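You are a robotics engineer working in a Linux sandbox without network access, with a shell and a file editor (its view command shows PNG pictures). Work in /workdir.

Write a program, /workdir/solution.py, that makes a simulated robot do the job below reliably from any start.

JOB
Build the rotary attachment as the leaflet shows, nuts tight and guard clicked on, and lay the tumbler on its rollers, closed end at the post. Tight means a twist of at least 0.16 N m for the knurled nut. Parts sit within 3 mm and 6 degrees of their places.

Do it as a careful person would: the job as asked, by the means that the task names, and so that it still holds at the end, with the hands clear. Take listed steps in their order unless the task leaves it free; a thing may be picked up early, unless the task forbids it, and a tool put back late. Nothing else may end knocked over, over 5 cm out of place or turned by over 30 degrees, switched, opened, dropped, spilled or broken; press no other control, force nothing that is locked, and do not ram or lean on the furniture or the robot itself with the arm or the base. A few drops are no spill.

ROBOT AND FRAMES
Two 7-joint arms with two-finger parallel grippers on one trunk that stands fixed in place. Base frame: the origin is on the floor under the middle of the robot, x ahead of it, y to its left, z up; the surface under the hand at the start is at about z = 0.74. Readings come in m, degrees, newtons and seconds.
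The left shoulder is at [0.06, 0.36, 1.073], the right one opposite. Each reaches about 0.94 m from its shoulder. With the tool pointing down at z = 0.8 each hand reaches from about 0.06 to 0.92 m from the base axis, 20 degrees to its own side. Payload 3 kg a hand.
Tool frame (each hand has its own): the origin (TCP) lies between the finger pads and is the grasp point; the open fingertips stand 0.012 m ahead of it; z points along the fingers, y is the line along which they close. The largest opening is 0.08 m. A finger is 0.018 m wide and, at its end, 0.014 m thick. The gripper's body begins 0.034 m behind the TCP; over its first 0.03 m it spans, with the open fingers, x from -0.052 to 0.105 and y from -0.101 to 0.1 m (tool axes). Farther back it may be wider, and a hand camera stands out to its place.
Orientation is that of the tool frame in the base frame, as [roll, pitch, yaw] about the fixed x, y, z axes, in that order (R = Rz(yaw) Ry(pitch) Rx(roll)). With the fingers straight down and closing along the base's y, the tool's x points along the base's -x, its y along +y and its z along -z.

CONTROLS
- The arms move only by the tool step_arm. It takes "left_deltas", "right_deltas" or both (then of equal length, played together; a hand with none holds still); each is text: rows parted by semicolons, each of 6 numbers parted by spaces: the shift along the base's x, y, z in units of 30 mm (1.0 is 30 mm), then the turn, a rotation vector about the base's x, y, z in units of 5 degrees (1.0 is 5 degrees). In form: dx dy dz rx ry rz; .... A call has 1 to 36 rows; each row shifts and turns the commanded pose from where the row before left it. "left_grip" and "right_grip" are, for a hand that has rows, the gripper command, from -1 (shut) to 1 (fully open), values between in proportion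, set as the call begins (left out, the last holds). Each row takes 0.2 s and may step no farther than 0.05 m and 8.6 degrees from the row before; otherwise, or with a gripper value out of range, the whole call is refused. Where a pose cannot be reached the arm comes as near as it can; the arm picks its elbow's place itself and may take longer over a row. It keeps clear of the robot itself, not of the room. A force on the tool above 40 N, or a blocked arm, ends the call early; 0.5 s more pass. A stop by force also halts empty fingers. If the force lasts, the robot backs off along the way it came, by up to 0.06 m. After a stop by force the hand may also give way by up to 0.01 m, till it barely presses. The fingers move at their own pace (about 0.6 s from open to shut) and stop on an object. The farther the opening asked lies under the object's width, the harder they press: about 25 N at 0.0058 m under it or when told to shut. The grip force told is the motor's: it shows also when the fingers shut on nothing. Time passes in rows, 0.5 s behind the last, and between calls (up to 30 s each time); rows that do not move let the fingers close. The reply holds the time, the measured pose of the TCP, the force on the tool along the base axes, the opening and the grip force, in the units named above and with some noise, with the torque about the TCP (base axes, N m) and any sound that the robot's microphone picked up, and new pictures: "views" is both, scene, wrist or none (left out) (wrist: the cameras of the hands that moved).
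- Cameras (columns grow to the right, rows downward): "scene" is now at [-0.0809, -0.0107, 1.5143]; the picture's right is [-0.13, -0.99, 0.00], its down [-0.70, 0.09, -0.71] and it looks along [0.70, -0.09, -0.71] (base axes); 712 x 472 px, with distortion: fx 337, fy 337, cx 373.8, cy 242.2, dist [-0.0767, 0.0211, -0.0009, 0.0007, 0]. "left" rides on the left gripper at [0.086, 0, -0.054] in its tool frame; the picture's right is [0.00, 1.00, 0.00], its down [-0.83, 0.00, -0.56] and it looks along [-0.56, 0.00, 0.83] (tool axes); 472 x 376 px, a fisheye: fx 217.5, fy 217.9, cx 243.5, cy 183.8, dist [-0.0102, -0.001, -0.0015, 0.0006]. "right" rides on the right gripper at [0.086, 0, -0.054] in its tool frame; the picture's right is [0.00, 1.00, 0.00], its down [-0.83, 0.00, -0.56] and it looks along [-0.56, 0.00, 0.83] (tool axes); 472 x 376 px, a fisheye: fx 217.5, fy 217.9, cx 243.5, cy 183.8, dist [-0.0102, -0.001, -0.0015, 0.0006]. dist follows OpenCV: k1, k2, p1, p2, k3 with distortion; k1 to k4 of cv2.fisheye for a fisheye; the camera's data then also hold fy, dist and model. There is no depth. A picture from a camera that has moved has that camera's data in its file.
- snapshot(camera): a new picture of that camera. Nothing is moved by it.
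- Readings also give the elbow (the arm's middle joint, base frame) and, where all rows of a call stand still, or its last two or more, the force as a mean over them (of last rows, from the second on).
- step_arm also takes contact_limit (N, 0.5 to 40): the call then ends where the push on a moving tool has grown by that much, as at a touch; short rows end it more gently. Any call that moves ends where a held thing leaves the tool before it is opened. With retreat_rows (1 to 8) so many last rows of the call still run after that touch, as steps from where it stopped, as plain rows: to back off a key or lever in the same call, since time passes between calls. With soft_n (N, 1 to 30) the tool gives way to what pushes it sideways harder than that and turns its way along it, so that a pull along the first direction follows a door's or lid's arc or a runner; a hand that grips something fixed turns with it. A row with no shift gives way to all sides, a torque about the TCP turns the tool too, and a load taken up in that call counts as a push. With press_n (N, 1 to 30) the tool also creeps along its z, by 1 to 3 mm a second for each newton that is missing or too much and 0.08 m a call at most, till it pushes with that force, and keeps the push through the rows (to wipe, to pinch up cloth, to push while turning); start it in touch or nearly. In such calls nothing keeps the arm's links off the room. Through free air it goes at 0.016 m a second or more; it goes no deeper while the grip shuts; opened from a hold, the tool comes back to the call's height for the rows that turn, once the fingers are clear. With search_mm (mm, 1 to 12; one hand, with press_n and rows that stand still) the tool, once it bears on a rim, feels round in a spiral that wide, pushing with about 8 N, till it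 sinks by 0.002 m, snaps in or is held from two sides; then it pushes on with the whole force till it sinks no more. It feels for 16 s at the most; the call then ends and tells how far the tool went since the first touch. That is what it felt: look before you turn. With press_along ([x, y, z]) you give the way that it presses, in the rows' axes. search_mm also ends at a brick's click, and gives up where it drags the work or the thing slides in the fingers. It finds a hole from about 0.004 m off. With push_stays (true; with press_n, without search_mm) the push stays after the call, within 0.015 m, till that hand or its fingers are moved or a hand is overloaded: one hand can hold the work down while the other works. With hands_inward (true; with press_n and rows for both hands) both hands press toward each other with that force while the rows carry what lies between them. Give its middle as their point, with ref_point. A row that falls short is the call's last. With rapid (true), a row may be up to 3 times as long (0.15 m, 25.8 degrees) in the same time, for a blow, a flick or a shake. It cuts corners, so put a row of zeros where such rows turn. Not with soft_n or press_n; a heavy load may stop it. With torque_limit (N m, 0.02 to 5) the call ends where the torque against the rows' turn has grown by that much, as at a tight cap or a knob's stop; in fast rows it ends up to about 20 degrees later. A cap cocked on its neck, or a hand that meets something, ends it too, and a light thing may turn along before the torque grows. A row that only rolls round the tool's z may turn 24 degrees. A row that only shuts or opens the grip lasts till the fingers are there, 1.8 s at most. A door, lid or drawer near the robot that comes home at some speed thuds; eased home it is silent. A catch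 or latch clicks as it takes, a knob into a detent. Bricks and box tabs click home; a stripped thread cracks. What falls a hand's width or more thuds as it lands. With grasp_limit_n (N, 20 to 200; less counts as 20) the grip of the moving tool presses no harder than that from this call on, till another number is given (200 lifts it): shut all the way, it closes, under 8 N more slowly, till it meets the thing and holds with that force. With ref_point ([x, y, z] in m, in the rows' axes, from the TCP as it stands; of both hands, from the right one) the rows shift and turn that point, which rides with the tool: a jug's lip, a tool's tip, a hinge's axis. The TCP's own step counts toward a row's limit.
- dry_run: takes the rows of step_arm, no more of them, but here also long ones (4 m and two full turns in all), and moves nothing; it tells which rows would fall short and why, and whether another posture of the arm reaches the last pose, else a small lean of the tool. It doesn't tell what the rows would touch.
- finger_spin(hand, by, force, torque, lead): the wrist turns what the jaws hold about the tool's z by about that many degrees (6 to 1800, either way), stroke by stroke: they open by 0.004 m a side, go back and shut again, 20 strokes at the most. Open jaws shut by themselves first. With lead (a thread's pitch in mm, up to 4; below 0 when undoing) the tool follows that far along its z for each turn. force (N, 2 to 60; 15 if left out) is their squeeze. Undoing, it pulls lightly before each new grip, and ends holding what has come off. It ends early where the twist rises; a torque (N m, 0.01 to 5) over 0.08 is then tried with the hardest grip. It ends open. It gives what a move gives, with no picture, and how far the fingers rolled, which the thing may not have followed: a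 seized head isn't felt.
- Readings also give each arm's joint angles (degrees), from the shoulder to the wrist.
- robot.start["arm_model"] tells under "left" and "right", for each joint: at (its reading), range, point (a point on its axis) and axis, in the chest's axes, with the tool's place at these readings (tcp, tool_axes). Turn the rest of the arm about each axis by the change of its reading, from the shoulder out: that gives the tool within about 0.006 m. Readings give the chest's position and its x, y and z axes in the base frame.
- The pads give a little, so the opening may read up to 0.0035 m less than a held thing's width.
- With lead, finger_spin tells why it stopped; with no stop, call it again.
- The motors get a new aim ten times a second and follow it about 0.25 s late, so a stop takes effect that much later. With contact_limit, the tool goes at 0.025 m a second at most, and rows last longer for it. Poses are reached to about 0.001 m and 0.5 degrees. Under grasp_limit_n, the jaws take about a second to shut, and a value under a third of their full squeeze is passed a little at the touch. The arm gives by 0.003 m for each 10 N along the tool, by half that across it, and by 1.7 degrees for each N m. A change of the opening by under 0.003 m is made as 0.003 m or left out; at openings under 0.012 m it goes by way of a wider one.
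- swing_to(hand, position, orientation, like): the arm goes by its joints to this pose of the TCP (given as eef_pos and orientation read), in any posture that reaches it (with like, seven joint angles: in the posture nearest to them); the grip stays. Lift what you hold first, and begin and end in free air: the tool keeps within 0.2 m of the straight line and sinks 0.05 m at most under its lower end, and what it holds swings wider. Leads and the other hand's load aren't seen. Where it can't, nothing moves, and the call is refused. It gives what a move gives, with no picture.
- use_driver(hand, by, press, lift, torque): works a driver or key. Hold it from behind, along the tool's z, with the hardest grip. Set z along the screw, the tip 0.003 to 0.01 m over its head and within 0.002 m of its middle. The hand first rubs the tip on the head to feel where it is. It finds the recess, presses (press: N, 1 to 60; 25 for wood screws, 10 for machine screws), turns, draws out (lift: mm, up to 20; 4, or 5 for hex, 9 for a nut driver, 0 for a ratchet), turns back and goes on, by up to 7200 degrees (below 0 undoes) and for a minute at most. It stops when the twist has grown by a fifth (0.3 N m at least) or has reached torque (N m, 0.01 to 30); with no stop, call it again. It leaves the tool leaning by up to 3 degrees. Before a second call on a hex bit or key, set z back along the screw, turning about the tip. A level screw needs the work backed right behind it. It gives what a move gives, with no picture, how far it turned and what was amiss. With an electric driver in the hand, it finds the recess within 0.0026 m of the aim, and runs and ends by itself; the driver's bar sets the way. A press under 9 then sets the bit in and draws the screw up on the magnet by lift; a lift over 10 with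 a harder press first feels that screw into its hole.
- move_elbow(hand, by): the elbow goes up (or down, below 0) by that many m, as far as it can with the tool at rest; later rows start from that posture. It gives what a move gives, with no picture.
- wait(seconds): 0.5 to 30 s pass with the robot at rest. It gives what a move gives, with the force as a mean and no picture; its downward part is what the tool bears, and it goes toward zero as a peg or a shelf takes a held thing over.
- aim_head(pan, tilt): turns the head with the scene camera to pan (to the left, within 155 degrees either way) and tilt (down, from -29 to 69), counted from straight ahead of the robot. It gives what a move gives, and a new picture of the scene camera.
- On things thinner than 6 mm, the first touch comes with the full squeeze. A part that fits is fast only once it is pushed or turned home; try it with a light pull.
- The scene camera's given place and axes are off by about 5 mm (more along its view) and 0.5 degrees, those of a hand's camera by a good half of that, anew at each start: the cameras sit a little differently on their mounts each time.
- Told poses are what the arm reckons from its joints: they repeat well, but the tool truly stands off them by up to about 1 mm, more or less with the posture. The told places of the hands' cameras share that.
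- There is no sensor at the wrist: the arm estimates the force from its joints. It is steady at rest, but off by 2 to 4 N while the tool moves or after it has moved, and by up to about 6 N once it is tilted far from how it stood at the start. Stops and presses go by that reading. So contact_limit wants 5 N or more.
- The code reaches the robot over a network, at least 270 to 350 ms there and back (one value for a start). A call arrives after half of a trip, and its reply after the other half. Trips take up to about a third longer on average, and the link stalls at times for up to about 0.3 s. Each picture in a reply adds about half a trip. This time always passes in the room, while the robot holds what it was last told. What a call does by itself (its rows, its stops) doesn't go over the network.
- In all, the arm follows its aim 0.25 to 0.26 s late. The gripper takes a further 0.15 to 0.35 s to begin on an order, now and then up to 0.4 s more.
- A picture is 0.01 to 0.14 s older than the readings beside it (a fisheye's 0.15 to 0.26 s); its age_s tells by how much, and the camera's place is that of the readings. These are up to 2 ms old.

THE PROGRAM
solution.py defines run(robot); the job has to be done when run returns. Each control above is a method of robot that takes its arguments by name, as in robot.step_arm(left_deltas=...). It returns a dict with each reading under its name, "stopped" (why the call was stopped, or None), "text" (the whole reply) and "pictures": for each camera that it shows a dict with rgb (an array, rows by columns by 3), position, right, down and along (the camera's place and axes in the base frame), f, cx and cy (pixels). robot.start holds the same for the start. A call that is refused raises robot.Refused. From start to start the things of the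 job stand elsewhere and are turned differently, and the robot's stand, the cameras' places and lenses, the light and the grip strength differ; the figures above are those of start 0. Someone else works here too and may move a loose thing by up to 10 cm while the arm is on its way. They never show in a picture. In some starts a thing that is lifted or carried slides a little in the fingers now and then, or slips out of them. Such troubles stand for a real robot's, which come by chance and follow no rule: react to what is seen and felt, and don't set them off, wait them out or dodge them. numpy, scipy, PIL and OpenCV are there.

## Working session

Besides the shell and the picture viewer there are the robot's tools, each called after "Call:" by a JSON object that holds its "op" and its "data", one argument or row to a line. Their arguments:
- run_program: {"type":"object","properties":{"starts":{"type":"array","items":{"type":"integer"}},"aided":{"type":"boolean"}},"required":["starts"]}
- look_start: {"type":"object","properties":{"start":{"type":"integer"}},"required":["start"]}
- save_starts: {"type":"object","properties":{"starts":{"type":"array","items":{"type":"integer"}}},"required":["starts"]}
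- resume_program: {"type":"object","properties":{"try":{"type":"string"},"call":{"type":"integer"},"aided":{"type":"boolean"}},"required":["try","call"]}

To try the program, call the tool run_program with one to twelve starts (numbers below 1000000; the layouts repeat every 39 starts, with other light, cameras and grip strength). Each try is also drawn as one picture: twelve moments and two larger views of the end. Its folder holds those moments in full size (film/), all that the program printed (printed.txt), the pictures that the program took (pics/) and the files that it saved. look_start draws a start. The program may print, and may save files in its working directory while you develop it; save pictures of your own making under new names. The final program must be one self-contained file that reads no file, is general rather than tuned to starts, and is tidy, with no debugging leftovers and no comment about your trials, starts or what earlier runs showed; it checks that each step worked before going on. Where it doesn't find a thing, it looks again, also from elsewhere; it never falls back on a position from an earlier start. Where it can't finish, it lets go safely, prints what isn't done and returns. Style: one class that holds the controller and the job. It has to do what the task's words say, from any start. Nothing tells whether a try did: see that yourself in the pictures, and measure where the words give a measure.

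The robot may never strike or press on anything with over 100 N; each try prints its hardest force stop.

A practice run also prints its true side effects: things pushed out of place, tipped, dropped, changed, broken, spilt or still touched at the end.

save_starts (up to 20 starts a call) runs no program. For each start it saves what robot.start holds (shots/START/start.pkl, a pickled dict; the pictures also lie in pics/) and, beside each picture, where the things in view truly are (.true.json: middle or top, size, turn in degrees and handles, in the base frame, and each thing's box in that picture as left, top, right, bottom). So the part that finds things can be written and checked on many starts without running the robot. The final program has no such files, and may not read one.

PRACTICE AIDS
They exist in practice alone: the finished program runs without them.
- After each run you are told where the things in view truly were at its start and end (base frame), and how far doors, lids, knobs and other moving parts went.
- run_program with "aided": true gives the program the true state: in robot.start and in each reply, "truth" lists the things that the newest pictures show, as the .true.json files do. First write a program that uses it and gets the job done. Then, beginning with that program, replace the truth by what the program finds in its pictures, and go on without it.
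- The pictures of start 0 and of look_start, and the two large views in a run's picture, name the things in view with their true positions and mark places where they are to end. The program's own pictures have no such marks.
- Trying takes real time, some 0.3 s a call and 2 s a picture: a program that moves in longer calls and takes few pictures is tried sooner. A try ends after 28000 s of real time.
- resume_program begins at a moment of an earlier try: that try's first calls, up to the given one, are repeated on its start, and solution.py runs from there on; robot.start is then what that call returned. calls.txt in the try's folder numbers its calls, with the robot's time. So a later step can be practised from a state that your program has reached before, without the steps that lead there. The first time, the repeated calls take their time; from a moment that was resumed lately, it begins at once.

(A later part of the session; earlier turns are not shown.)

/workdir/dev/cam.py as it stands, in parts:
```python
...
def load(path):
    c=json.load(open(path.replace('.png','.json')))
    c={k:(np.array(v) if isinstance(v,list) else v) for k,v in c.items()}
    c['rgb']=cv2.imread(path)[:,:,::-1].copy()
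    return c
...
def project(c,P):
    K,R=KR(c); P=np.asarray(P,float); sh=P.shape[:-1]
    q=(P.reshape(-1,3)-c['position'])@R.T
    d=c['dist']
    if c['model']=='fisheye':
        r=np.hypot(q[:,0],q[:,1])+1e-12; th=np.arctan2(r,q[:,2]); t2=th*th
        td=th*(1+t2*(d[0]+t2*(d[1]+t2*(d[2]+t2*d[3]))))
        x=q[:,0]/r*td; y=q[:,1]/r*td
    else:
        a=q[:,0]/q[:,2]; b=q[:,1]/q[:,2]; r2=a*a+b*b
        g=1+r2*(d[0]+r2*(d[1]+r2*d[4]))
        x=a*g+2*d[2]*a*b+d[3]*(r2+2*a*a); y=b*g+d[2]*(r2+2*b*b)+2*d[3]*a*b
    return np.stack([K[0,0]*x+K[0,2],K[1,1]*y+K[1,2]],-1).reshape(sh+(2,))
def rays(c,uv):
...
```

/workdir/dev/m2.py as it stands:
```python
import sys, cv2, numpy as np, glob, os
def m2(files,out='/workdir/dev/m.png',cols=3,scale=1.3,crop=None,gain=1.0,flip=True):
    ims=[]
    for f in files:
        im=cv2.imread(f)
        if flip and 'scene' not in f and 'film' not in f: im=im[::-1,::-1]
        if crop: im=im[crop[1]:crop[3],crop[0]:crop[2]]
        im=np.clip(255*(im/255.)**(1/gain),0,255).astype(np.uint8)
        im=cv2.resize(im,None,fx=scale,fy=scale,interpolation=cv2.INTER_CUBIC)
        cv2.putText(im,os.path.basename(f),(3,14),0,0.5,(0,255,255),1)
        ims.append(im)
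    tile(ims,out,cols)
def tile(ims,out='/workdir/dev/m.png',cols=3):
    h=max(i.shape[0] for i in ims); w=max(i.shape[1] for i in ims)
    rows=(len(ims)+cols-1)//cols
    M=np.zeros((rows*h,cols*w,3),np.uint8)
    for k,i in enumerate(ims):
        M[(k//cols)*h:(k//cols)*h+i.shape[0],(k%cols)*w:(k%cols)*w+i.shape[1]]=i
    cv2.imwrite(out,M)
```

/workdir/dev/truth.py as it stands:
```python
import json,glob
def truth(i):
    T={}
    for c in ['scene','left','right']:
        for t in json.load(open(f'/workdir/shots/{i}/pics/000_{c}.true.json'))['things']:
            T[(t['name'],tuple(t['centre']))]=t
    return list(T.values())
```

View /workdir/dev/m.png

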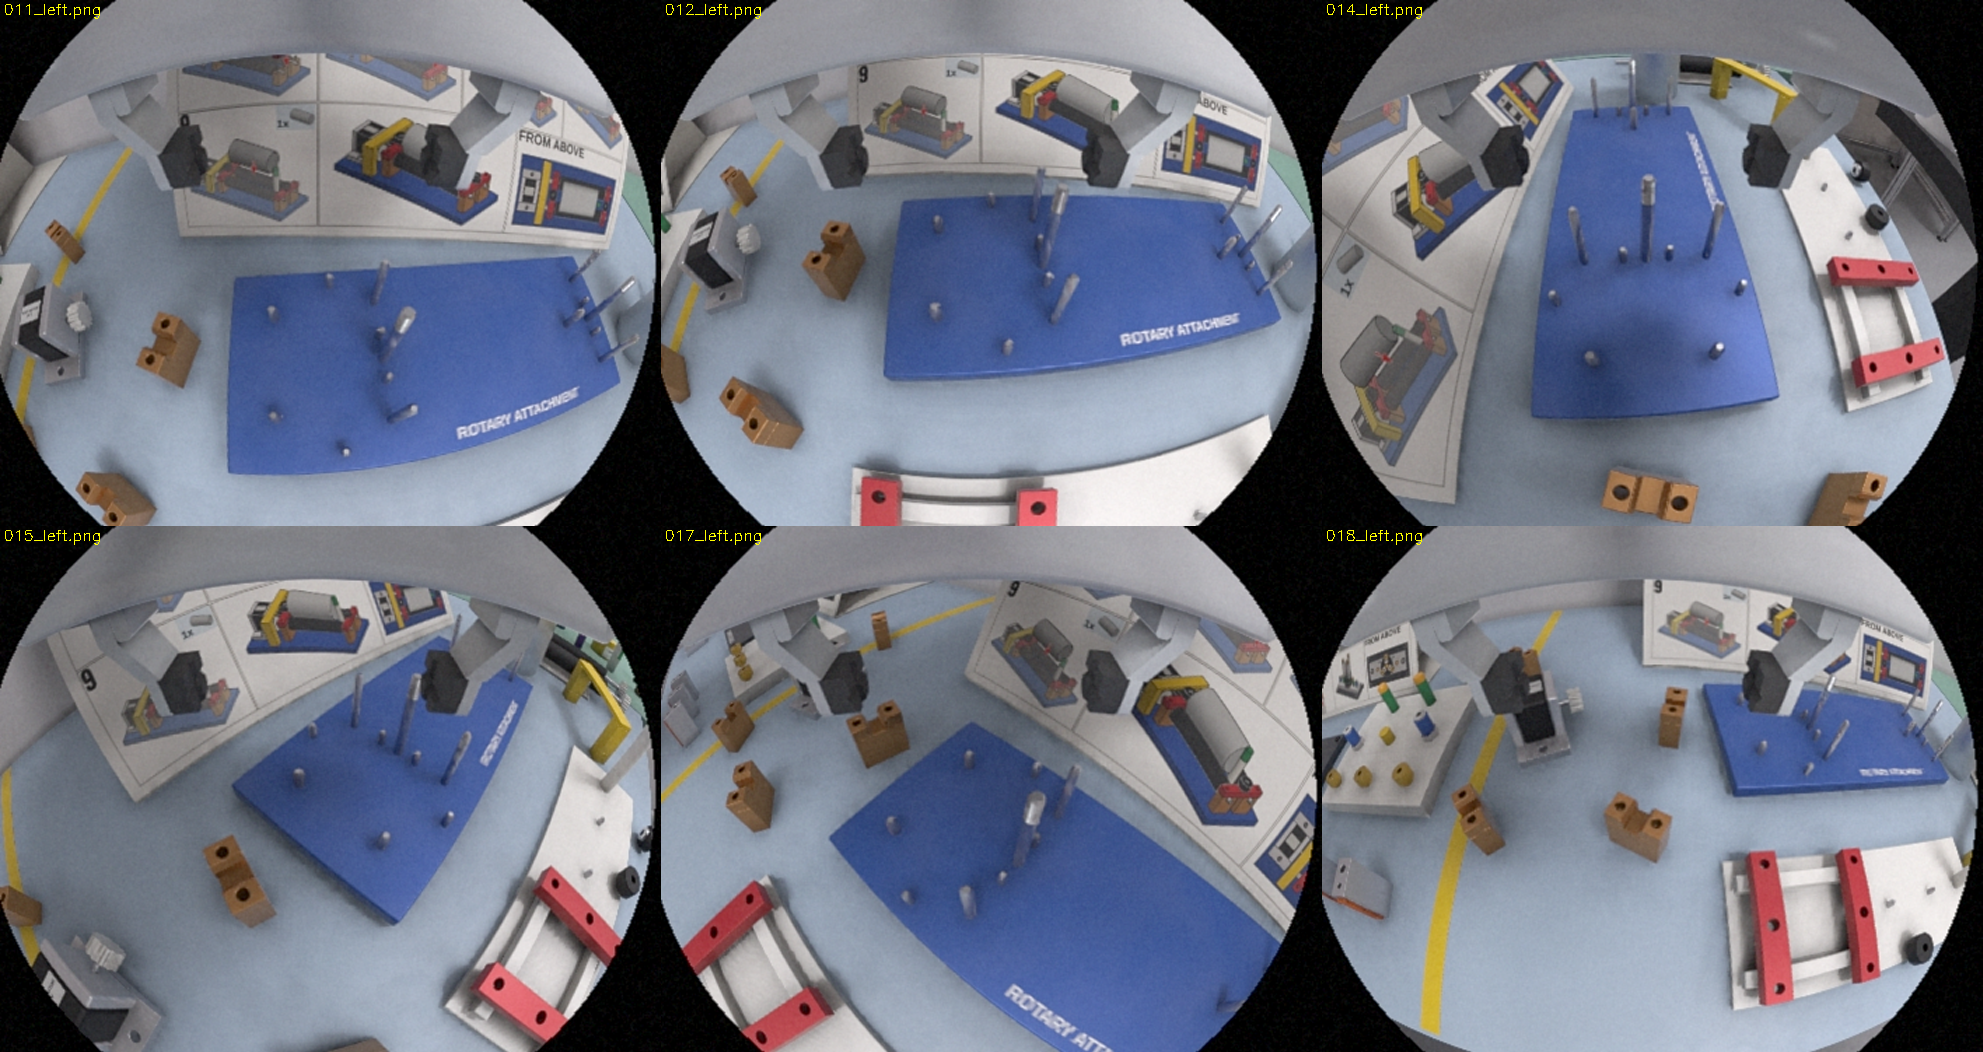

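View /workdir/dev/m1.png

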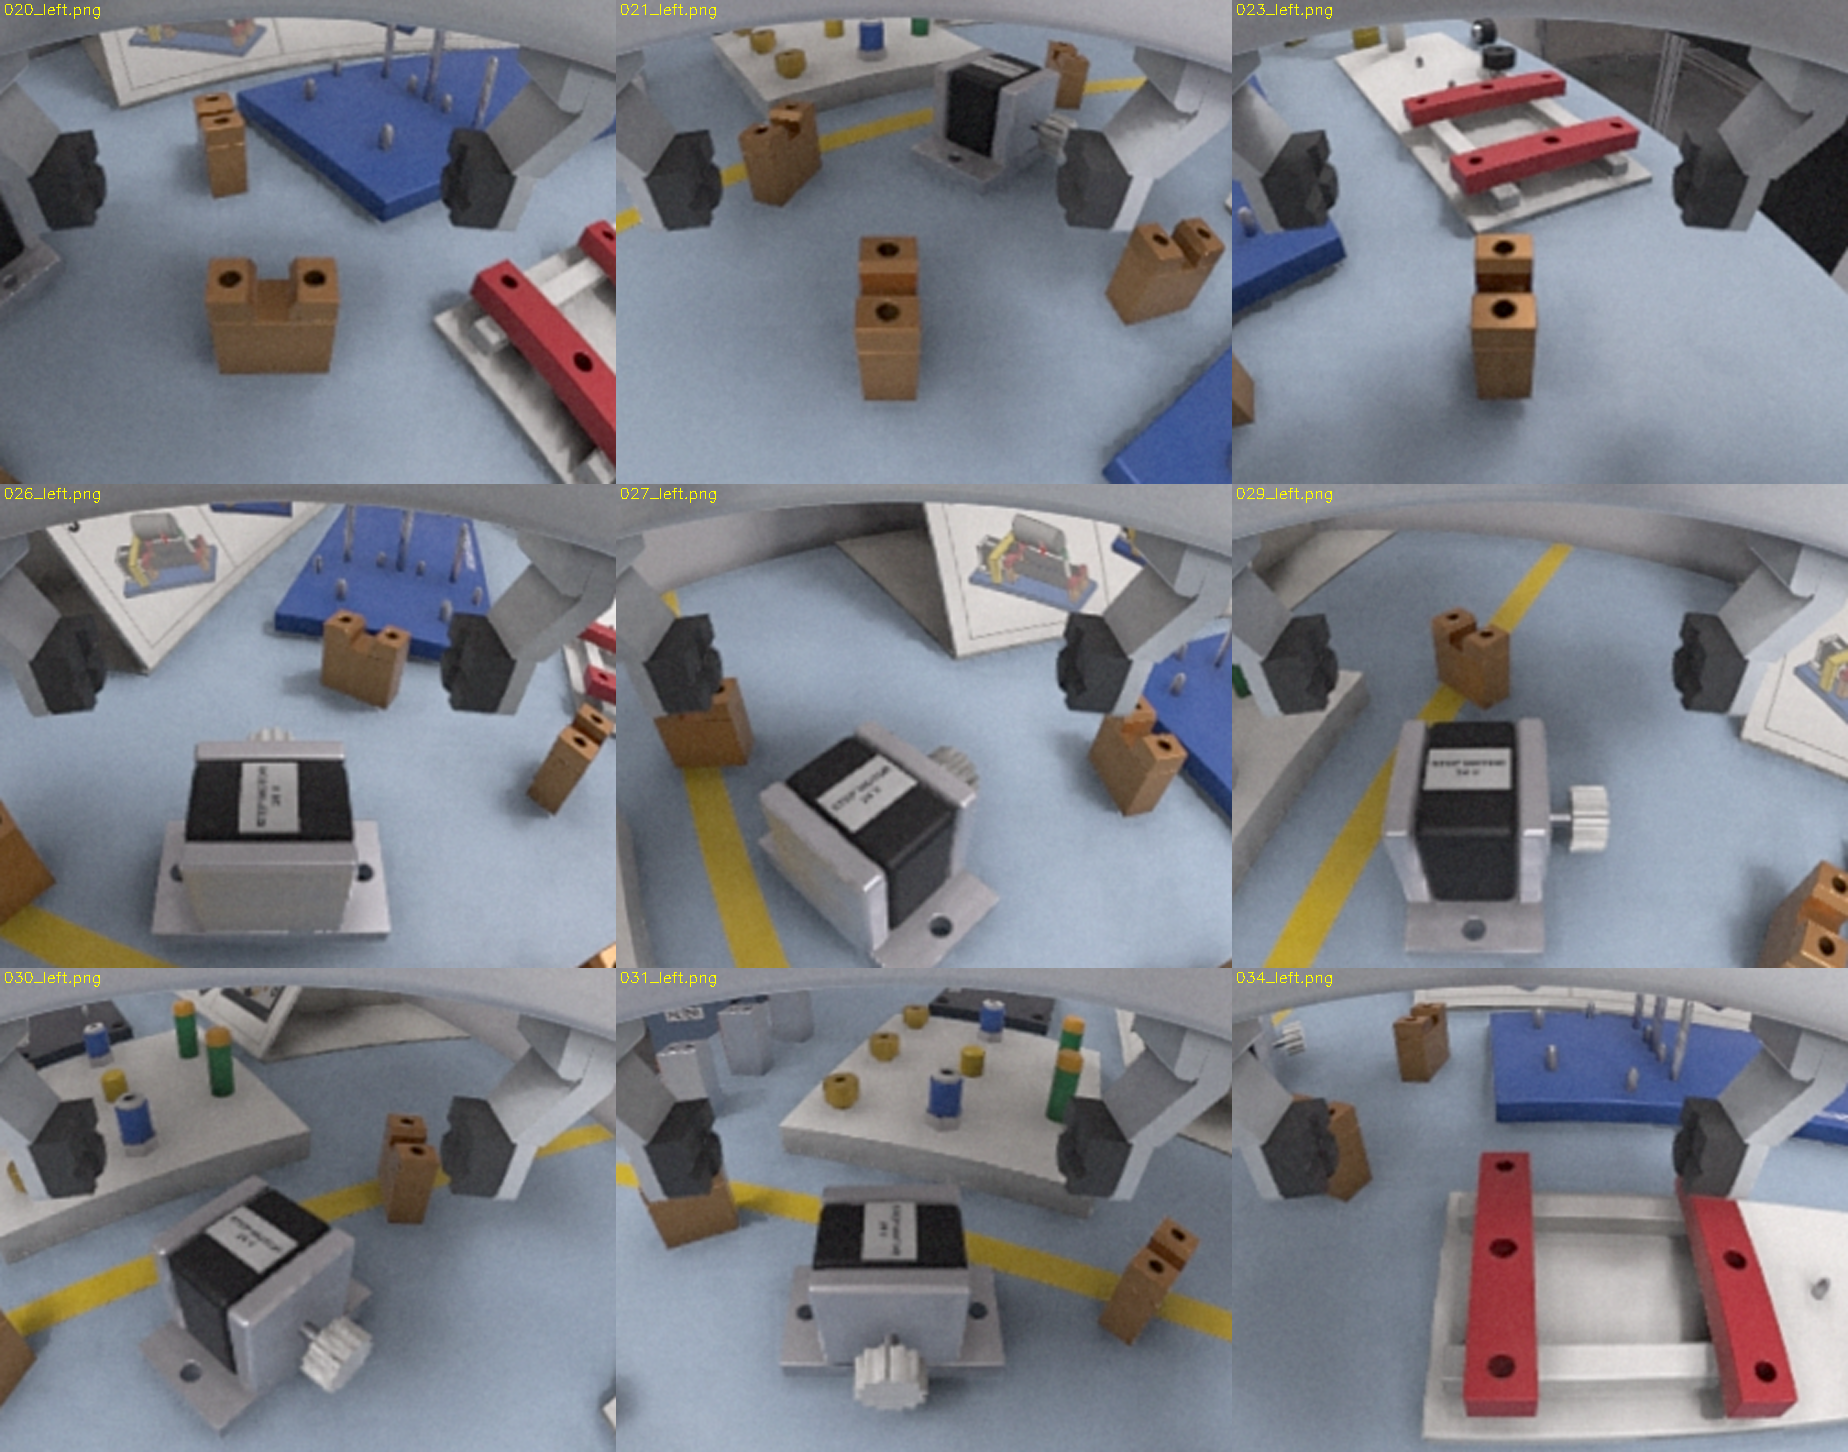

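View /workdir/dev/m2.png

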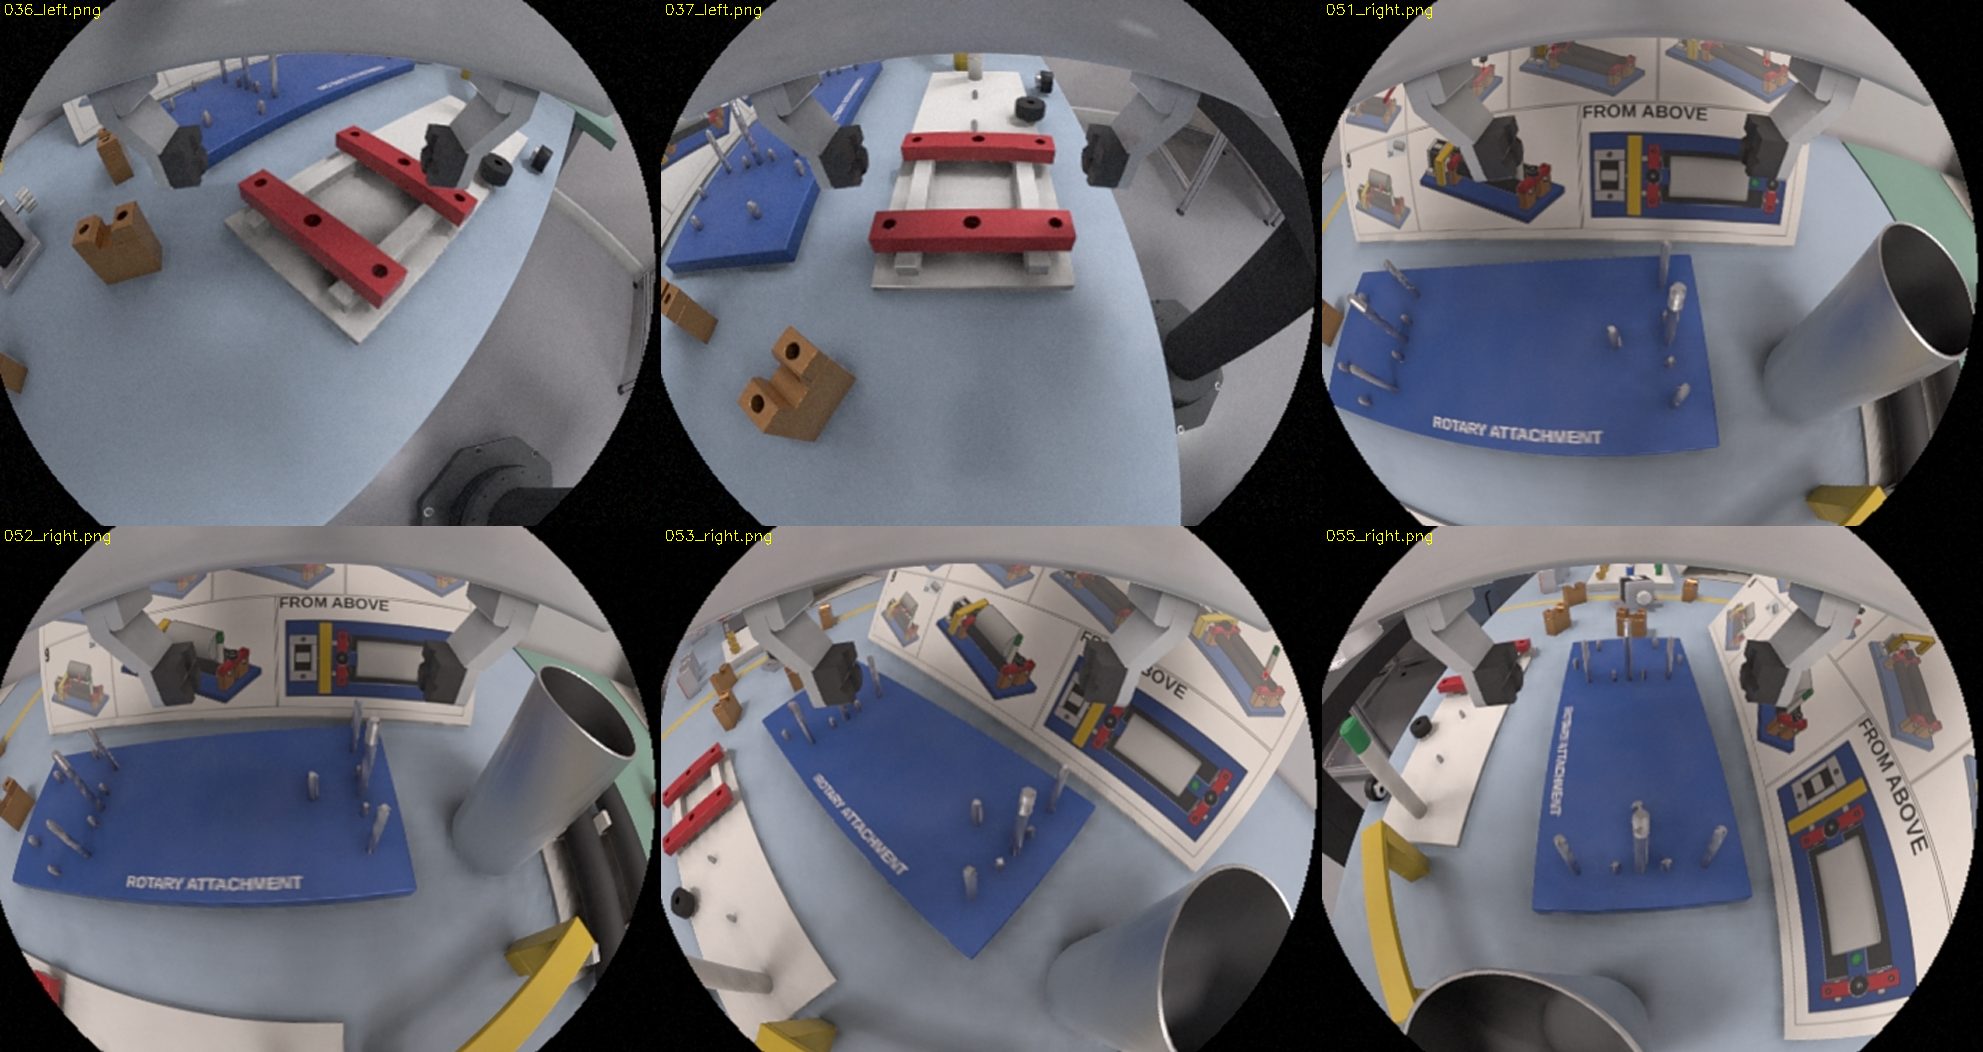

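View /workdir/dev/m3.png

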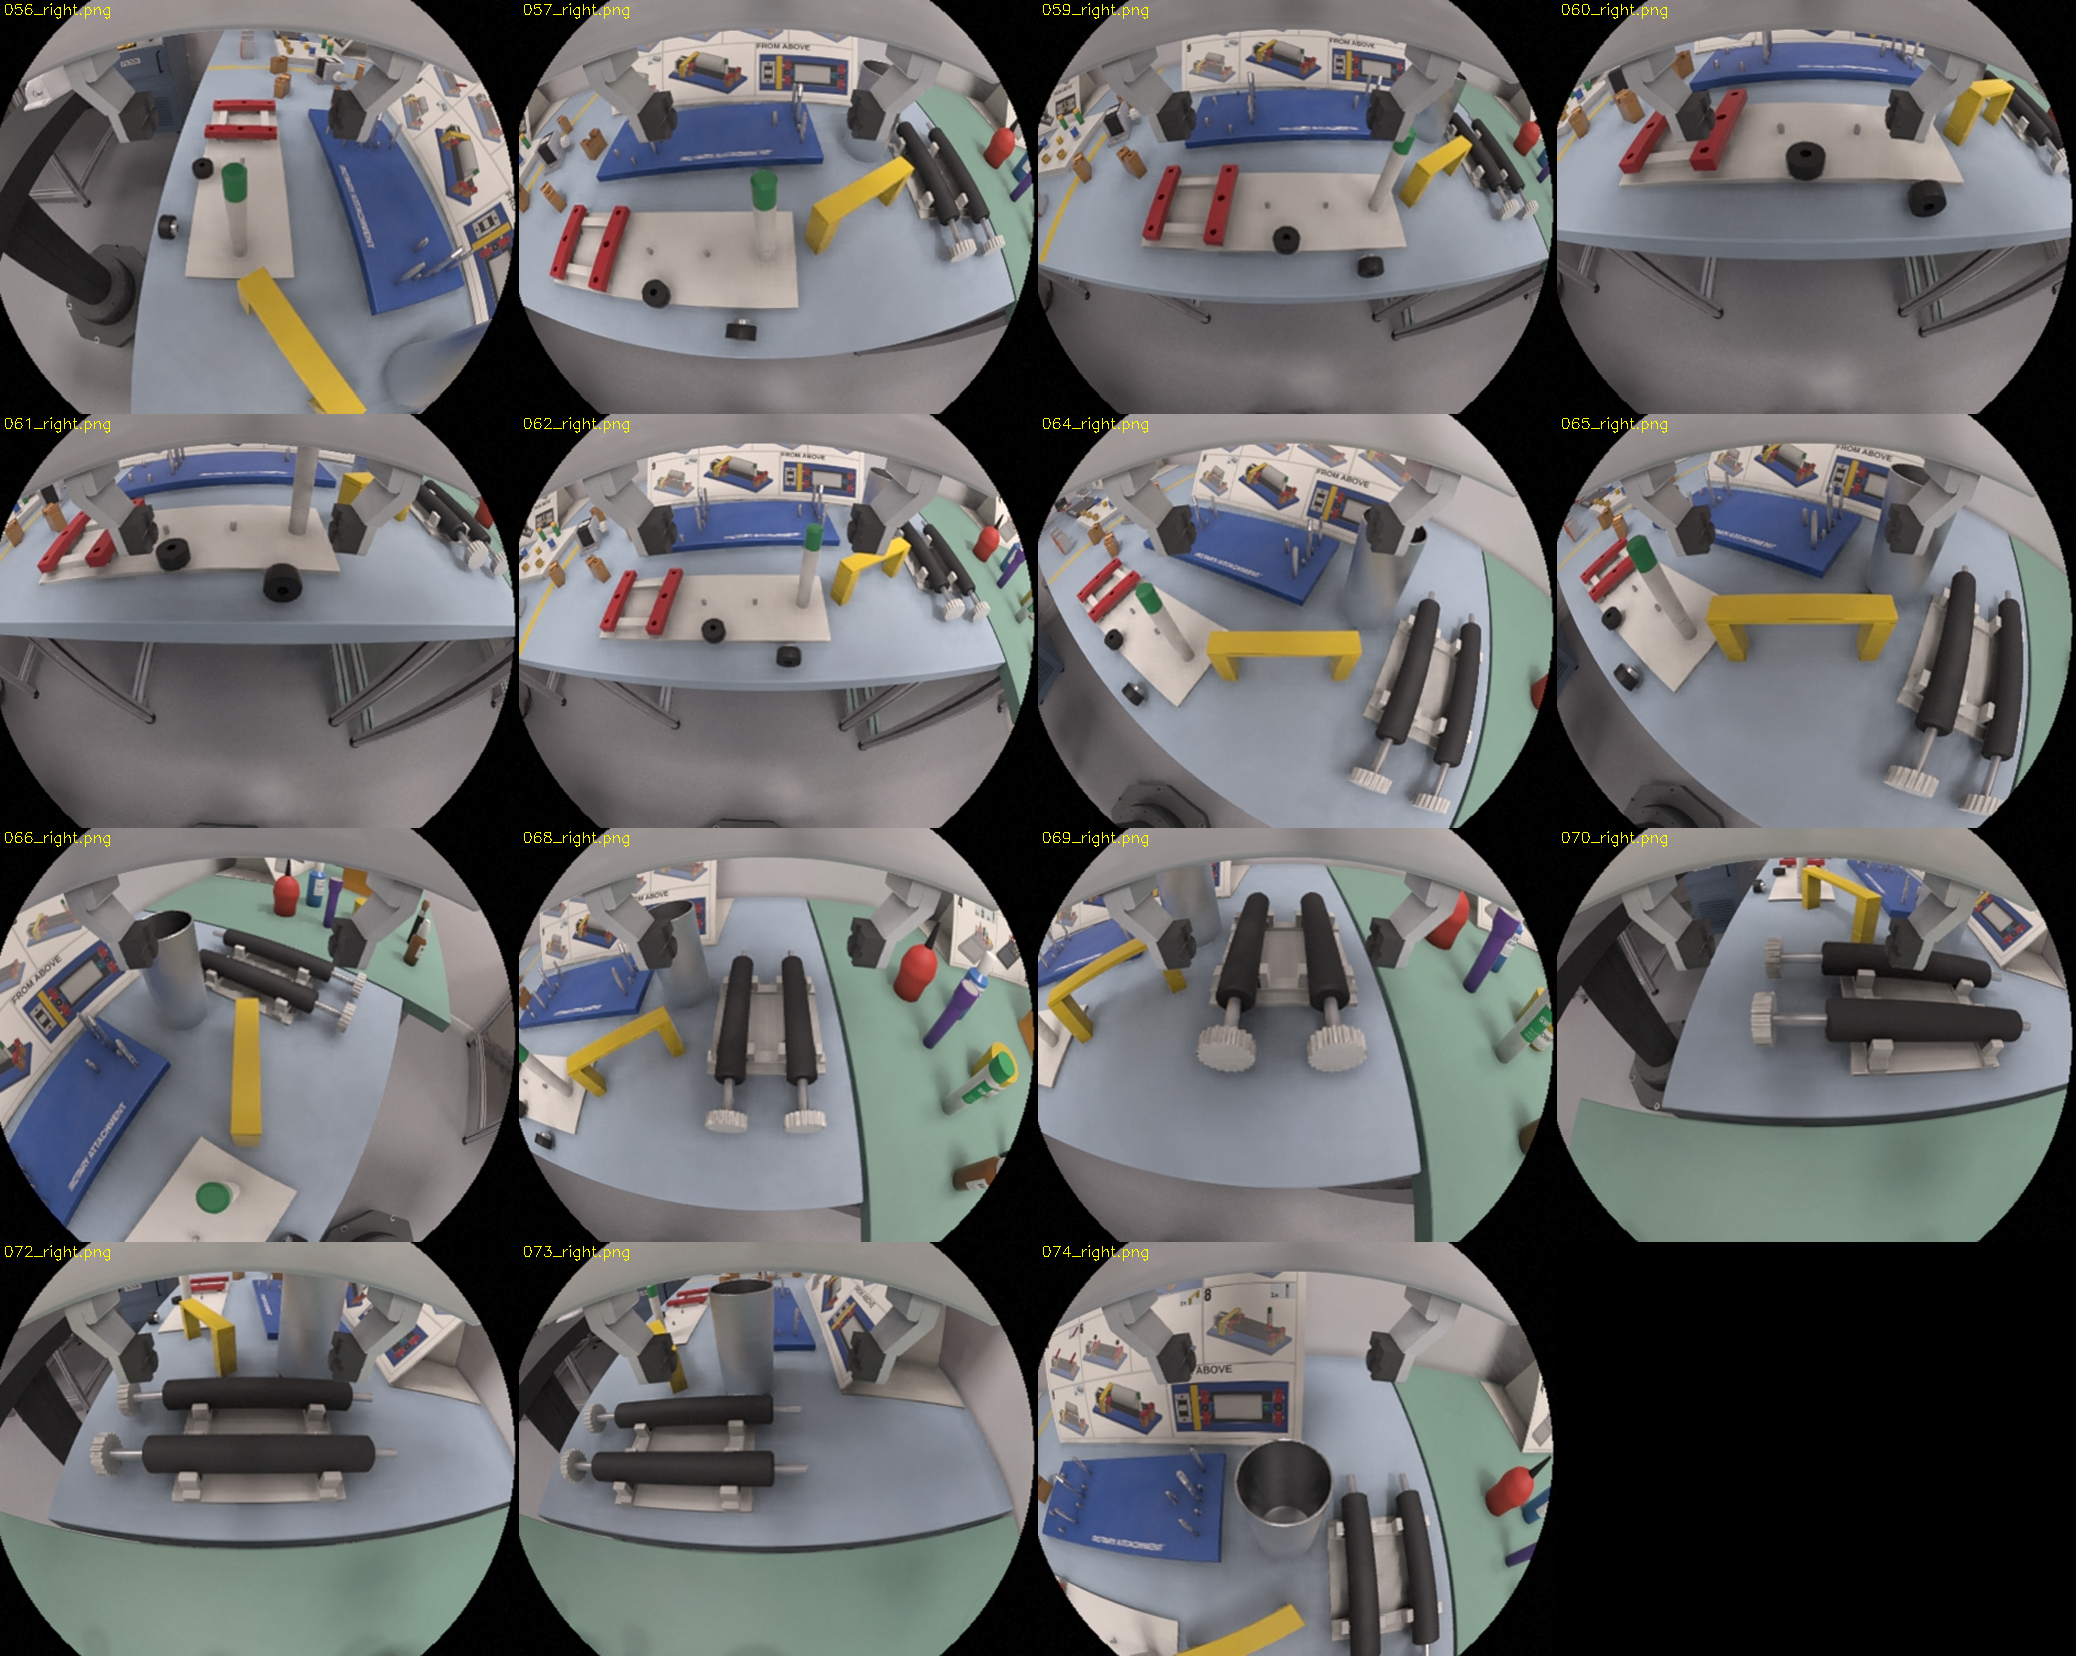

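```bash
cd /workdir
mkdir -p src; cat > src/geom.py <<'EOF'
import math
from types import SimpleNamespace as Record

import cv2
import numpy as np
from scipy.ndimage import map_coordinates
from scipy.spatial.transform import Rotation

MM = 0.001
X, Y, Z = np.eye(3)


def frame(at=(0, 0, 0), turn=None):
    """A rigid transform from a position and a rotation matrix."""
    T = np.eye(4)
    T[:3, 3] = at
    if turn is not None:
        T[:3, :3] = turn
    return T


def rot(axis, degrees):
    """The rotation matrix for a turn about a unit axis."""
    return cv2.Rodrigues(np.asarray(axis, float) * math.radians(degrees))[0]


def twist(step):
    """A rigid transform from three shifts (m) and a rotation vector (rad)."""
    return frame(step[:3], cv2.Rodrigues(np.array(step[3:6], float))[0])


def inverse(T):
    return frame(-T[:3, :3].T @ T[:3, 3], T[:3, :3].T)


def carry(T, points):
    return np.asarray(points, float) @ T[:3, :3].T + T[:3, 3]


def unit(v):
    v = np.asarray(v, float)
    return v / (np.linalg.norm(v, axis=-1, keepdims=True) + 1e-12)


def box(stuff, x, y, z):
    """A box from its (low, high) bounds in millimetres."""
    bounds = np.array([x, y, z], float) * MM
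    return Record(stuff=stuff, round=False, pose=frame(bounds.mean(1)), half=(bounds[:, 1] - bounds[:, 0]) / 2)


def rod(stuff, diameter, x, y, z):
    """A cylinder in millimetres; of x, y and z the one along its axis is a (low, high) pair."""
    axis = [np.ndim(v) for v in (x, y, z)].index(1)
    low, high = (x, y, z)[axis]
    turn = np.roll(np.eye(3), axis + 1, axis=0)
    return Record(stuff=stuff, round=True, pose=frame([np.mean(v) * MM for v in (x, y, z)], turn),
                  half=np.array([diameter, diameter, high - low]) * MM / 2)


def gather(things):
    """Packs (shape, pose) pairs into arrays of solids in the base frame."""
    rows = [(i, solid, pose @ solid.pose) for i, (shape, pose) in enumerate(things) for solid in shape]
    poses = np.array([r[2] for r in rows])
    return Record(owner=np.array([r[0] for r in rows]), stuff=np.array([r[1].stuff for r in rows]),
                  round=np.array([r[1].round for r in rows]), half=np.array([r[1].half for r in rows]),
                  R=poses[:, :3, :3], at=poses[:, :3, 3])


def cast(solids, origin, rays):
    """The first solid on each ray (-1 for none), the distance to it and its normal there."""
    o = np.einsum('mji,mj->mi', solids.R, origin - solids.at)
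    reach = np.linalg.norm(solids.half, axis=1)
    ahead = (solids.at - origin) @ rays.T
    m, n = np.nonzero((ahead > -reach[:, None]) & ((o * o).sum(1)[:, None] - ahead ** 2 < reach[:, None] ** 2))
    o, h, is_round = o[m], solids.half[m], solids.round[m]
    d = np.einsum('kji,kj->ki', solids.R[m], rays[n])
    d[np.abs(d) < 1e-9] = 1e-9
    enter, leave = (-np.sign(d) * h - o) / d, (np.sign(d) * h - o) / d
    a, b = (d[:, :2] ** 2).sum(1), (d[:, :2] * o[:, :2]).sum(1)
    disc = b * b - a * ((o[:, :2] ** 2).sum(1) - h[:, 0] ** 2)
    root = np.sqrt(np.maximum(disc, 0))
    enter[is_round, :2] = ((-b - root) / a)[is_round, None]
    leave[is_round, :2] = ((-b + root) / a)[is_round, None]
    t, face = enter.max(1), enter.argmax(1)
    hits = np.nonzero((t < leave.min(1)) & (t > 0))[0]
    hits = hits[np.argsort(-t[hits])]
    first = np.full(len(rays), -1)
    first[n[hits]] = hits
    seen = first >= 0
    k = first[seen]
    local = np.eye(3)[face[k]] * -np.sign(d[k])
    curved = is_round[k] & (face[k] < 2)
    local[curved] = unit((o[k] + t[k, None] * d[k]) * [1, 1, 0])[curved]
    index, distance, normal = np.full(len(rays), -1), np.full(len(rays), np.inf), np.zeros((len(rays), 3))
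    index[seen], distance[seen], normal[seen] = m[k], t[k], np.einsum('kij,kj->ki', solids.R[m[k]], local)
    return index, distance, normal


def creases(shape, eye, pitch):
    """Points and directions along the edges and outlines of a shape, for an eye in its frame."""
    points, tangents = [], []

    def line(solid, start, axis):
        count = max(2, min(60, int(2 * solid.half[axis] / pitch)))
        local = np.tile(start, (count, 1))
        local[:, axis] = ((np.arange(count) + 0.5) / count * 2 - 1) * solid.half[axis]
        points.append(carry(solid.pose, local))
        tangents.append(np.tile(solid.pose[:3, axis], (count, 1)))

    for solid in shape:
        if not solid.round:
            for axis in range(3):
                for a, b in ((1, 1), (1, -1), (-1, 1), (-1, -1)):
                    if solid.half[axis] > 0.3 * MM:
                        line(solid, np.roll([0, a, b], axis) * solid.half, axis)
            continue
        radius, _, height = solid.half
        angles = np.linspace(0, 2 * np.pi, max(12, int(2 * np.pi * radius / pitch)), endpoint=False)
        ring = np.stack([np.cos(angles), np.sin(angles), 0 * angles], 1)
        for end in (height, -height) if height > 0.3 * MM else (0,):
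            points.append(carry(solid.pose, ring * radius + end * Z))
            tangents.append(np.cross(Z, ring) @ solid.pose[:3, :3].T)
        ex, ey, _ = carry(inverse(solid.pose), eye)
        if height > 0.3 * MM and math.hypot(ex, ey) > radius:
            for side in (1, -1):
                a = math.atan2(ey, ex) + side * math.acos(radius / math.hypot(ex, ey))
                line(solid, radius * np.array([math.cos(a), math.sin(a), 0]), 2)
    return np.vstack(points), np.vstack(tangents)


def lens_project(lens, q):
    """Pixels of points given in the camera's own axes."""
    k = lens.dist
    if lens.fisheye:
        r = np.hypot(q[..., 0], q[..., 1]) + 1e-12
        angle = np.arctan2(r, q[..., 2])
        a2 = np.minimum(angle * angle, 2.5)
        scale = angle * (1 + a2 * (k[0] + a2 * (k[1] + a2 * (k[2] + a2 * k[3])))) / r
        x, y = q[..., 0] * scale, q[..., 1] * scale
    else:
        depth = np.maximum(q[..., 2], 1e-3)
        a, b = q[..., 0] / depth, q[..., 1] / depth
        r2 = np.minimum(a * a + b * b, 2.5)
        gain = 1 + r2 * (k[0] + r2 * (k[1] + r2 * k[4]))
        x = a * gain + 2 * k[2] * a * b + k[3] * (r2 + 2 * a * a)
        y = b * gain + k[2] * (r2 + 2 * b * b) + 2 * k[3] * a * b
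    return np.stack([lens.fx * x + lens.cx, lens.fy * y + lens.cy], -1)


def lens_rays(lens, pixels):
    """Unit rays, in the camera's own axes, through pixels."""
    K = np.array([[lens.fx, 0, lens.cx], [0, lens.fy, lens.cy], [0, 0, 1]])
    pixels = np.asarray(pixels, float)
    if lens.fisheye:
        flat = (pixels - [lens.cx, lens.cy]) / [lens.fx, lens.fy]
        bent = np.linalg.norm(flat, axis=-1, keepdims=True) + 1e-12
        angle, k = bent, lens.dist
        for _ in range(4):
            a2 = angle * angle
            angle = bent / (1 + a2 * (k[0] + a2 * (k[1] + a2 * (k[2] + a2 * k[3]))))
        return np.concatenate([flat / bent * np.sin(angle), np.cos(angle)], -1)
    flat = cv2.undistortPoints(pixels.reshape(-1, 1, 2), K, lens.dist).reshape(pixels.shape)
    return unit(np.concatenate([flat, np.ones(flat.shape[:-1] + (1,))], -1))


def project(view, points):
    return lens_project(view.lens, (np.asarray(points, float) - view.pose[:3, 3]) @ view.pose[:3, :3])


def rays_of(view, pixels):
    return lens_rays(view.lens, pixels) @ view.pose[:3, :3].T


def sample(image, pixels):
    """Bilinear values of an image at pixel positions of any shape."""
    flat = np.asarray(pixels, np.float32).reshape(-1, 2)
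    size = len(flat)
    flat = np.concatenate([flat, np.zeros((-size % 256, 2), np.float32)]).reshape(-1, 256, 2)
    values = cv2.remap(image, flat, None, cv2.INTER_LINEAR, borderMode=cv2.BORDER_CONSTANT)
    return values.reshape((-1,) + image.shape[2:])[:size].reshape(np.shape(pixels)[:-1] + image.shape[2:])
EOF
cat > dev/meas.py <<'EOF'
import sys,json,glob,os; sys.path.insert(0,'/workdir/src'); sys.path.insert(0,'/workdir/dev')
from geom import *
from m2 import tile
from scipy.optimize import least_squares
def orth(M):
    u,s,v=np.linalg.svd(M); return u@v
def loadv(path):
    c=json.load(open(path.replace('.png','.json')))
    told=frame(c['position'],orth(np.array([c['right'],c['down'],c['along']]).T))
    return Record(name=os.path.basename(path),cam=path.split('_')[-1][:-4],told=told,pose=told.copy(),rgb=cv2.imread(path)[:,:,::-1].astype(np.float32),
      lens=Record(fx=c['f'],fy=c['fy'],cx=c['cx'],cy=c['cy'],dist=np.array(c['dist'],float),fisheye=c['model']=='fisheye'))
def free(v):
    m=np.zeros(v.rgb.shape[:2],np.uint8); cv2.circle(m,(int(v.lens.cx),int(v.lens.cy)),225,1,-1)
    m[:3]=0; m[-3:]=0; m[:,:3]=0; m[:,-3:]=0
    m[325:]=0
    m[232:,305:]=0; m[232:,:175]=0
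    return m.astype(np.float32)
def edges(v,shape,pose,others=(),pitch=0.0015):
    eye=v.pose[:3,3]
    P,Tn=creases(shape,carry(inverse(pose),eye),pitch)
    W=carry(pose,P); uv=project(v,W); t=unit(project(v,W+1e-4*Tn@pose[:3,:3].T)-uv); n=np.stack([-t[:,1],t[:,0]],1)
    S=gather([(shape,pose)]+list(others)); dist=np.linalg.norm(W-eye,axis=1)
    ia,da,na=cast(S,eye,rays_of(v,uv-0.1*n)); ib,db,nb=cast(S,eye,rays_of(v,uv+0.1*n))
    sa=np.where(ia>=0,S.stuff[ia],'none'); sb=np.where(ib>=0,S.stuff[ib],'none')
    da=np.minimum(da,9);db=np.minimum(db,9)
    ok=(np.abs(np.minimum(da,db)-dist)<0.0015)&((sa!=sb)|((na*nb).sum(1)<0.7)|(np.abs(da-db)>0.003))&(sample(free(v),uv)>0.99)
    return Record(idx=np.nonzero(ok)[0],P=P[ok],uv=uv[ok],n=n[ok],sa=sa[ok],sb=sb[ok])
def search(v,e,K):
    s=np.arange(-K-1,K+1.01,0.25)
    prof=sample(cv2.GaussianBlur(v.rgb,(0,0),0.6),e.uv[:,None]+s[None,:,None]*e.n[:,None])
    g=np.linalg.norm(prof[:,6:]-prof[:,:-6],axis=2); s=s[3:-3]
    j=np.argmax(g[:,1:-1]*np.exp(-0.5*(s[1:-1]/K)**2)*((g[:,1:-1]>=g[:,2:])&(g[:,1:-1]>=g[:,:-2])),1)+1; r=np.arange(len(j))
    a,b,c=g[r,j-1],g[r,j],g[r,j+1]
    off=s[j]+0.25*np.clip(0.5*(a-c)/np.minimum(a-2*b+c,-1e-6),-1,1)
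    return e.uv+off[:,None]*e.n, np.clip(b/30,0,1)*(j>1)
def draw(v,shape,pose,others=(),scale=4,margin=12,gain=1.3):
    e=edges(v,shape,pose,others,0.001)
    if len(e.uv)<3: return np.zeros((10,10,3),np.uint8)
    lo=np.maximum(e.uv.min(0).astype(int)-margin,0); hi=e.uv.max(0).astype(int)+margin
    im=(255*(v.rgb[lo[1]:hi[1],lo[0]:hi[0],::-1]/255)**(1/gain)).astype(np.uint8)
    im=cv2.resize(im,None,fx=scale,fy=scale,interpolation=cv2.INTER_CUBIC)
    for p in (e.uv-lo+0.5)*scale-0.5: cv2.circle(im,(int(round(p[0])),int(round(p[1]))),1 if scale>4 else 0,(0,255,0),-1)
    return im[::-1,::-1].copy()
def ortho(v,pose,o,a,b,w,h,res=0.15,grid=10,gain=1.3):
    """o,a,b in the part's frame (mm); picture right=a, up=b"""
    i,j=np.meshgrid(np.arange(0,w,res),np.arange(h,0,-res))
    P=carry(pose,(np.array(o)+i[...,None]*np.array(a)+j[...,None]*np.array(b))*MM)
    m=project(v,P).astype(np.float32)
    im=cv2.remap(v.rgb,m,None,cv2.INTER_CUBIC)[:,:,::-1]
    im=(255*(np.clip(im,0,255)/255)**(1/gain)).astype(np.uint8).copy()
    oa,ob=np.dot(o,a),np.dot(o,b)
    for x in np.arange(np.ceil(oa/grid)*grid,oa+w,grid):
        cv2.putText(im,'%g'%x,(int((x-oa)/res)-8,10),0,0.35,(0,255,255),1)
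        for y in np.arange(np.ceil(ob/grid)*grid,ob+h,grid):
            cv2.circle(im,(int(round((x-oa)/res)),int(round((h-y+ob)/res))),1,(0,255,0),-1)
    for y in np.arange(np.ceil(ob/grid)*grid,ob+h,grid): cv2.putText(im,'%g'%y,(0,int((h-y+ob)/res)+4),0,0.35,(0,255,255),1)
    return im
def bundle(items,par,fixed=(),Ks=(8,5,3,2,1.5,1.5),pitch=0.0015,prior=None):
    """items: list of (views, make(par)->(shape,pose), others(par)); par: dict of floats, with cam corrections 'left0'..'left5' in mm / mrad"""
    keys=[k for k in par if k not in fixed]
    def campose(v,p): return v.told@twist(np.array([p.get(v.cam+str(i),0) for i in range(6)])*1e-3)
    p0=dict(par)
    for K in Ks:
        obs=[]
        for views,make,others in items:
            shape,pose=make(par)
            for v in views:
                v.pose=campose(v,par); e=edges(v,shape,pose,others(par) if others else (),pitch)
                if len(e.uv)<3: continue
                q,w=search(v,e,K)
                # local coordinates per solid
                eye=carry(inverse(pose),v.pose[:3,3]); own=np.concatenate([[i]*len(creases([s],eye,pitch)[0]) for i,s in enumerate(shape)])[e.idx]
                A=np.array([inverse(s.pose) for s in shape])[own]; H=np.array([s.half for s in shape])[own]
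                loc=(np.einsum('kij,kj->ki',A[:,:3,:3],e.P)+A[:,:3,3])/H
                obs.append((v,make,own,loc,q,e.n,w))
        def res(x):
            p=dict(par); p.update(zip(keys,x)); out=[]; cache={}
            for v,make,own,loc,q,n,w in obs:
                if make not in cache:
                    shape,pose=make(p); cache[make]=(np.array([pose@s.pose for s in shape]),np.array([s.half for s in shape]))
                A,H=cache[make]; W=np.einsum('kij,kj->ki',A[own,:3,:3],loc*H[own])+A[own,:3,3]
                v.pose=campose(v,p); out.append(((project(v,W)-q)*n).sum(1)*w)
            out.append(np.array([(p[k]-p0[k])*0.05 for k in keys]))
            return np.concatenate(out)
        r=least_squares(res,[par[k] for k in keys],loss='cauchy',f_scale=max(0.35,K/5),max_nfev=12,diff_step=None,x_scale=1.0)
        par.update(zip(keys,r.x)); f=res(r.x)
    print('n',len(f),'median abs px %.3f'%np.median(np.abs(f[f!=0])), {k:round(float(par[k]),2) for k in keys})
    return par
def flat(x,y,z,yaw): return frame(np.array([x,y,z])*MM,rot(Z,yaw))
EOF
cat > dev/t1.py <<'EOF'
from meas import *
import pickle
d='/workdir/runs/005_start0/pics/'
V={os.path.basename(f)[:3]+f.split('_')[-1][0]:loadv(f) for f in sorted(glob.glob(d+'*t.png'))}
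par=dict(bx=756,by=-31,byaw=-86,tz=740,th=12,bl=280,bw=120)
for h in ('left','right'):
    for i in range(6): par[h+str(i)]=0
def mk(p): return [box('blue',(-p['bl']/2,p['bl']/2),(-p['bw']/2,p['bw']/2),(0,p['th']))],flat(p['bx'],p['by'],p['tz'],p['byaw'])
vs=[V[k] for k in '010l 011l 012l 014l 015l 017l 018l 049r 051r 052r 053r 055r 056r 057r 059r 064r 066r'.split()]
bundle([(vs,mk,None)],par,fixed=('bl','bw'),pitch=0.004)
bundle([(vs,mk,None)],par,Ks=(2,1.5),pitch=0.004)
pickle.dump(par,open('/workdir/dev/par1.pkl','wb'))
pose=mk(par)[1]
tile([ortho(V[k],pose,(-145,-65,par['th']),X,Y,150,130,0.2) for k in ('012l','014l')]+[ortho(V[k],pose,(0,-65,par['th']),X,Y,150,130,0.2) for k in ('052r','055r')],cols=2)
EOF
cd dev; time python3 t1.py
```

```text
n 3112 median abs px 0.236 {'bx': 756.78, 'by': -30.23, 'byaw': -86.31, 'tz': 705.43, 'th': 10.15, 'left0': -2.36, 'left1': -18.16, 'left2': 31.23, 'left3': 7.17, 'left4': 1.42, 'left5': -1.59, 'right0': -2.61, 'right1': -23.13, 'right2': 35.16, 'right3': -3.71, 'right4': -7.75, 'right5': -4.63}
n 3080 median abs px 0.229 {'bx': 756.73, 'by': -30.24, 'byaw': -86.33, 'tz': 704.62, 'th': 10.35, 'bl': 279.6, 'bw': 119.68, 'left0': -2.38, 'left1': -18.68, 'left2': 32.07, 'left3': 6.3, 'left4': 1.2, 'left5': -1.58, 'right0': -2.41, 'right1': -23.41, 'right2': 35.81, 'right3': -3.51, 'right4': -8.34, 'right5': -4.75}
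real	0m2.833s
user	0m4.108s
sys	0m0.306s
```

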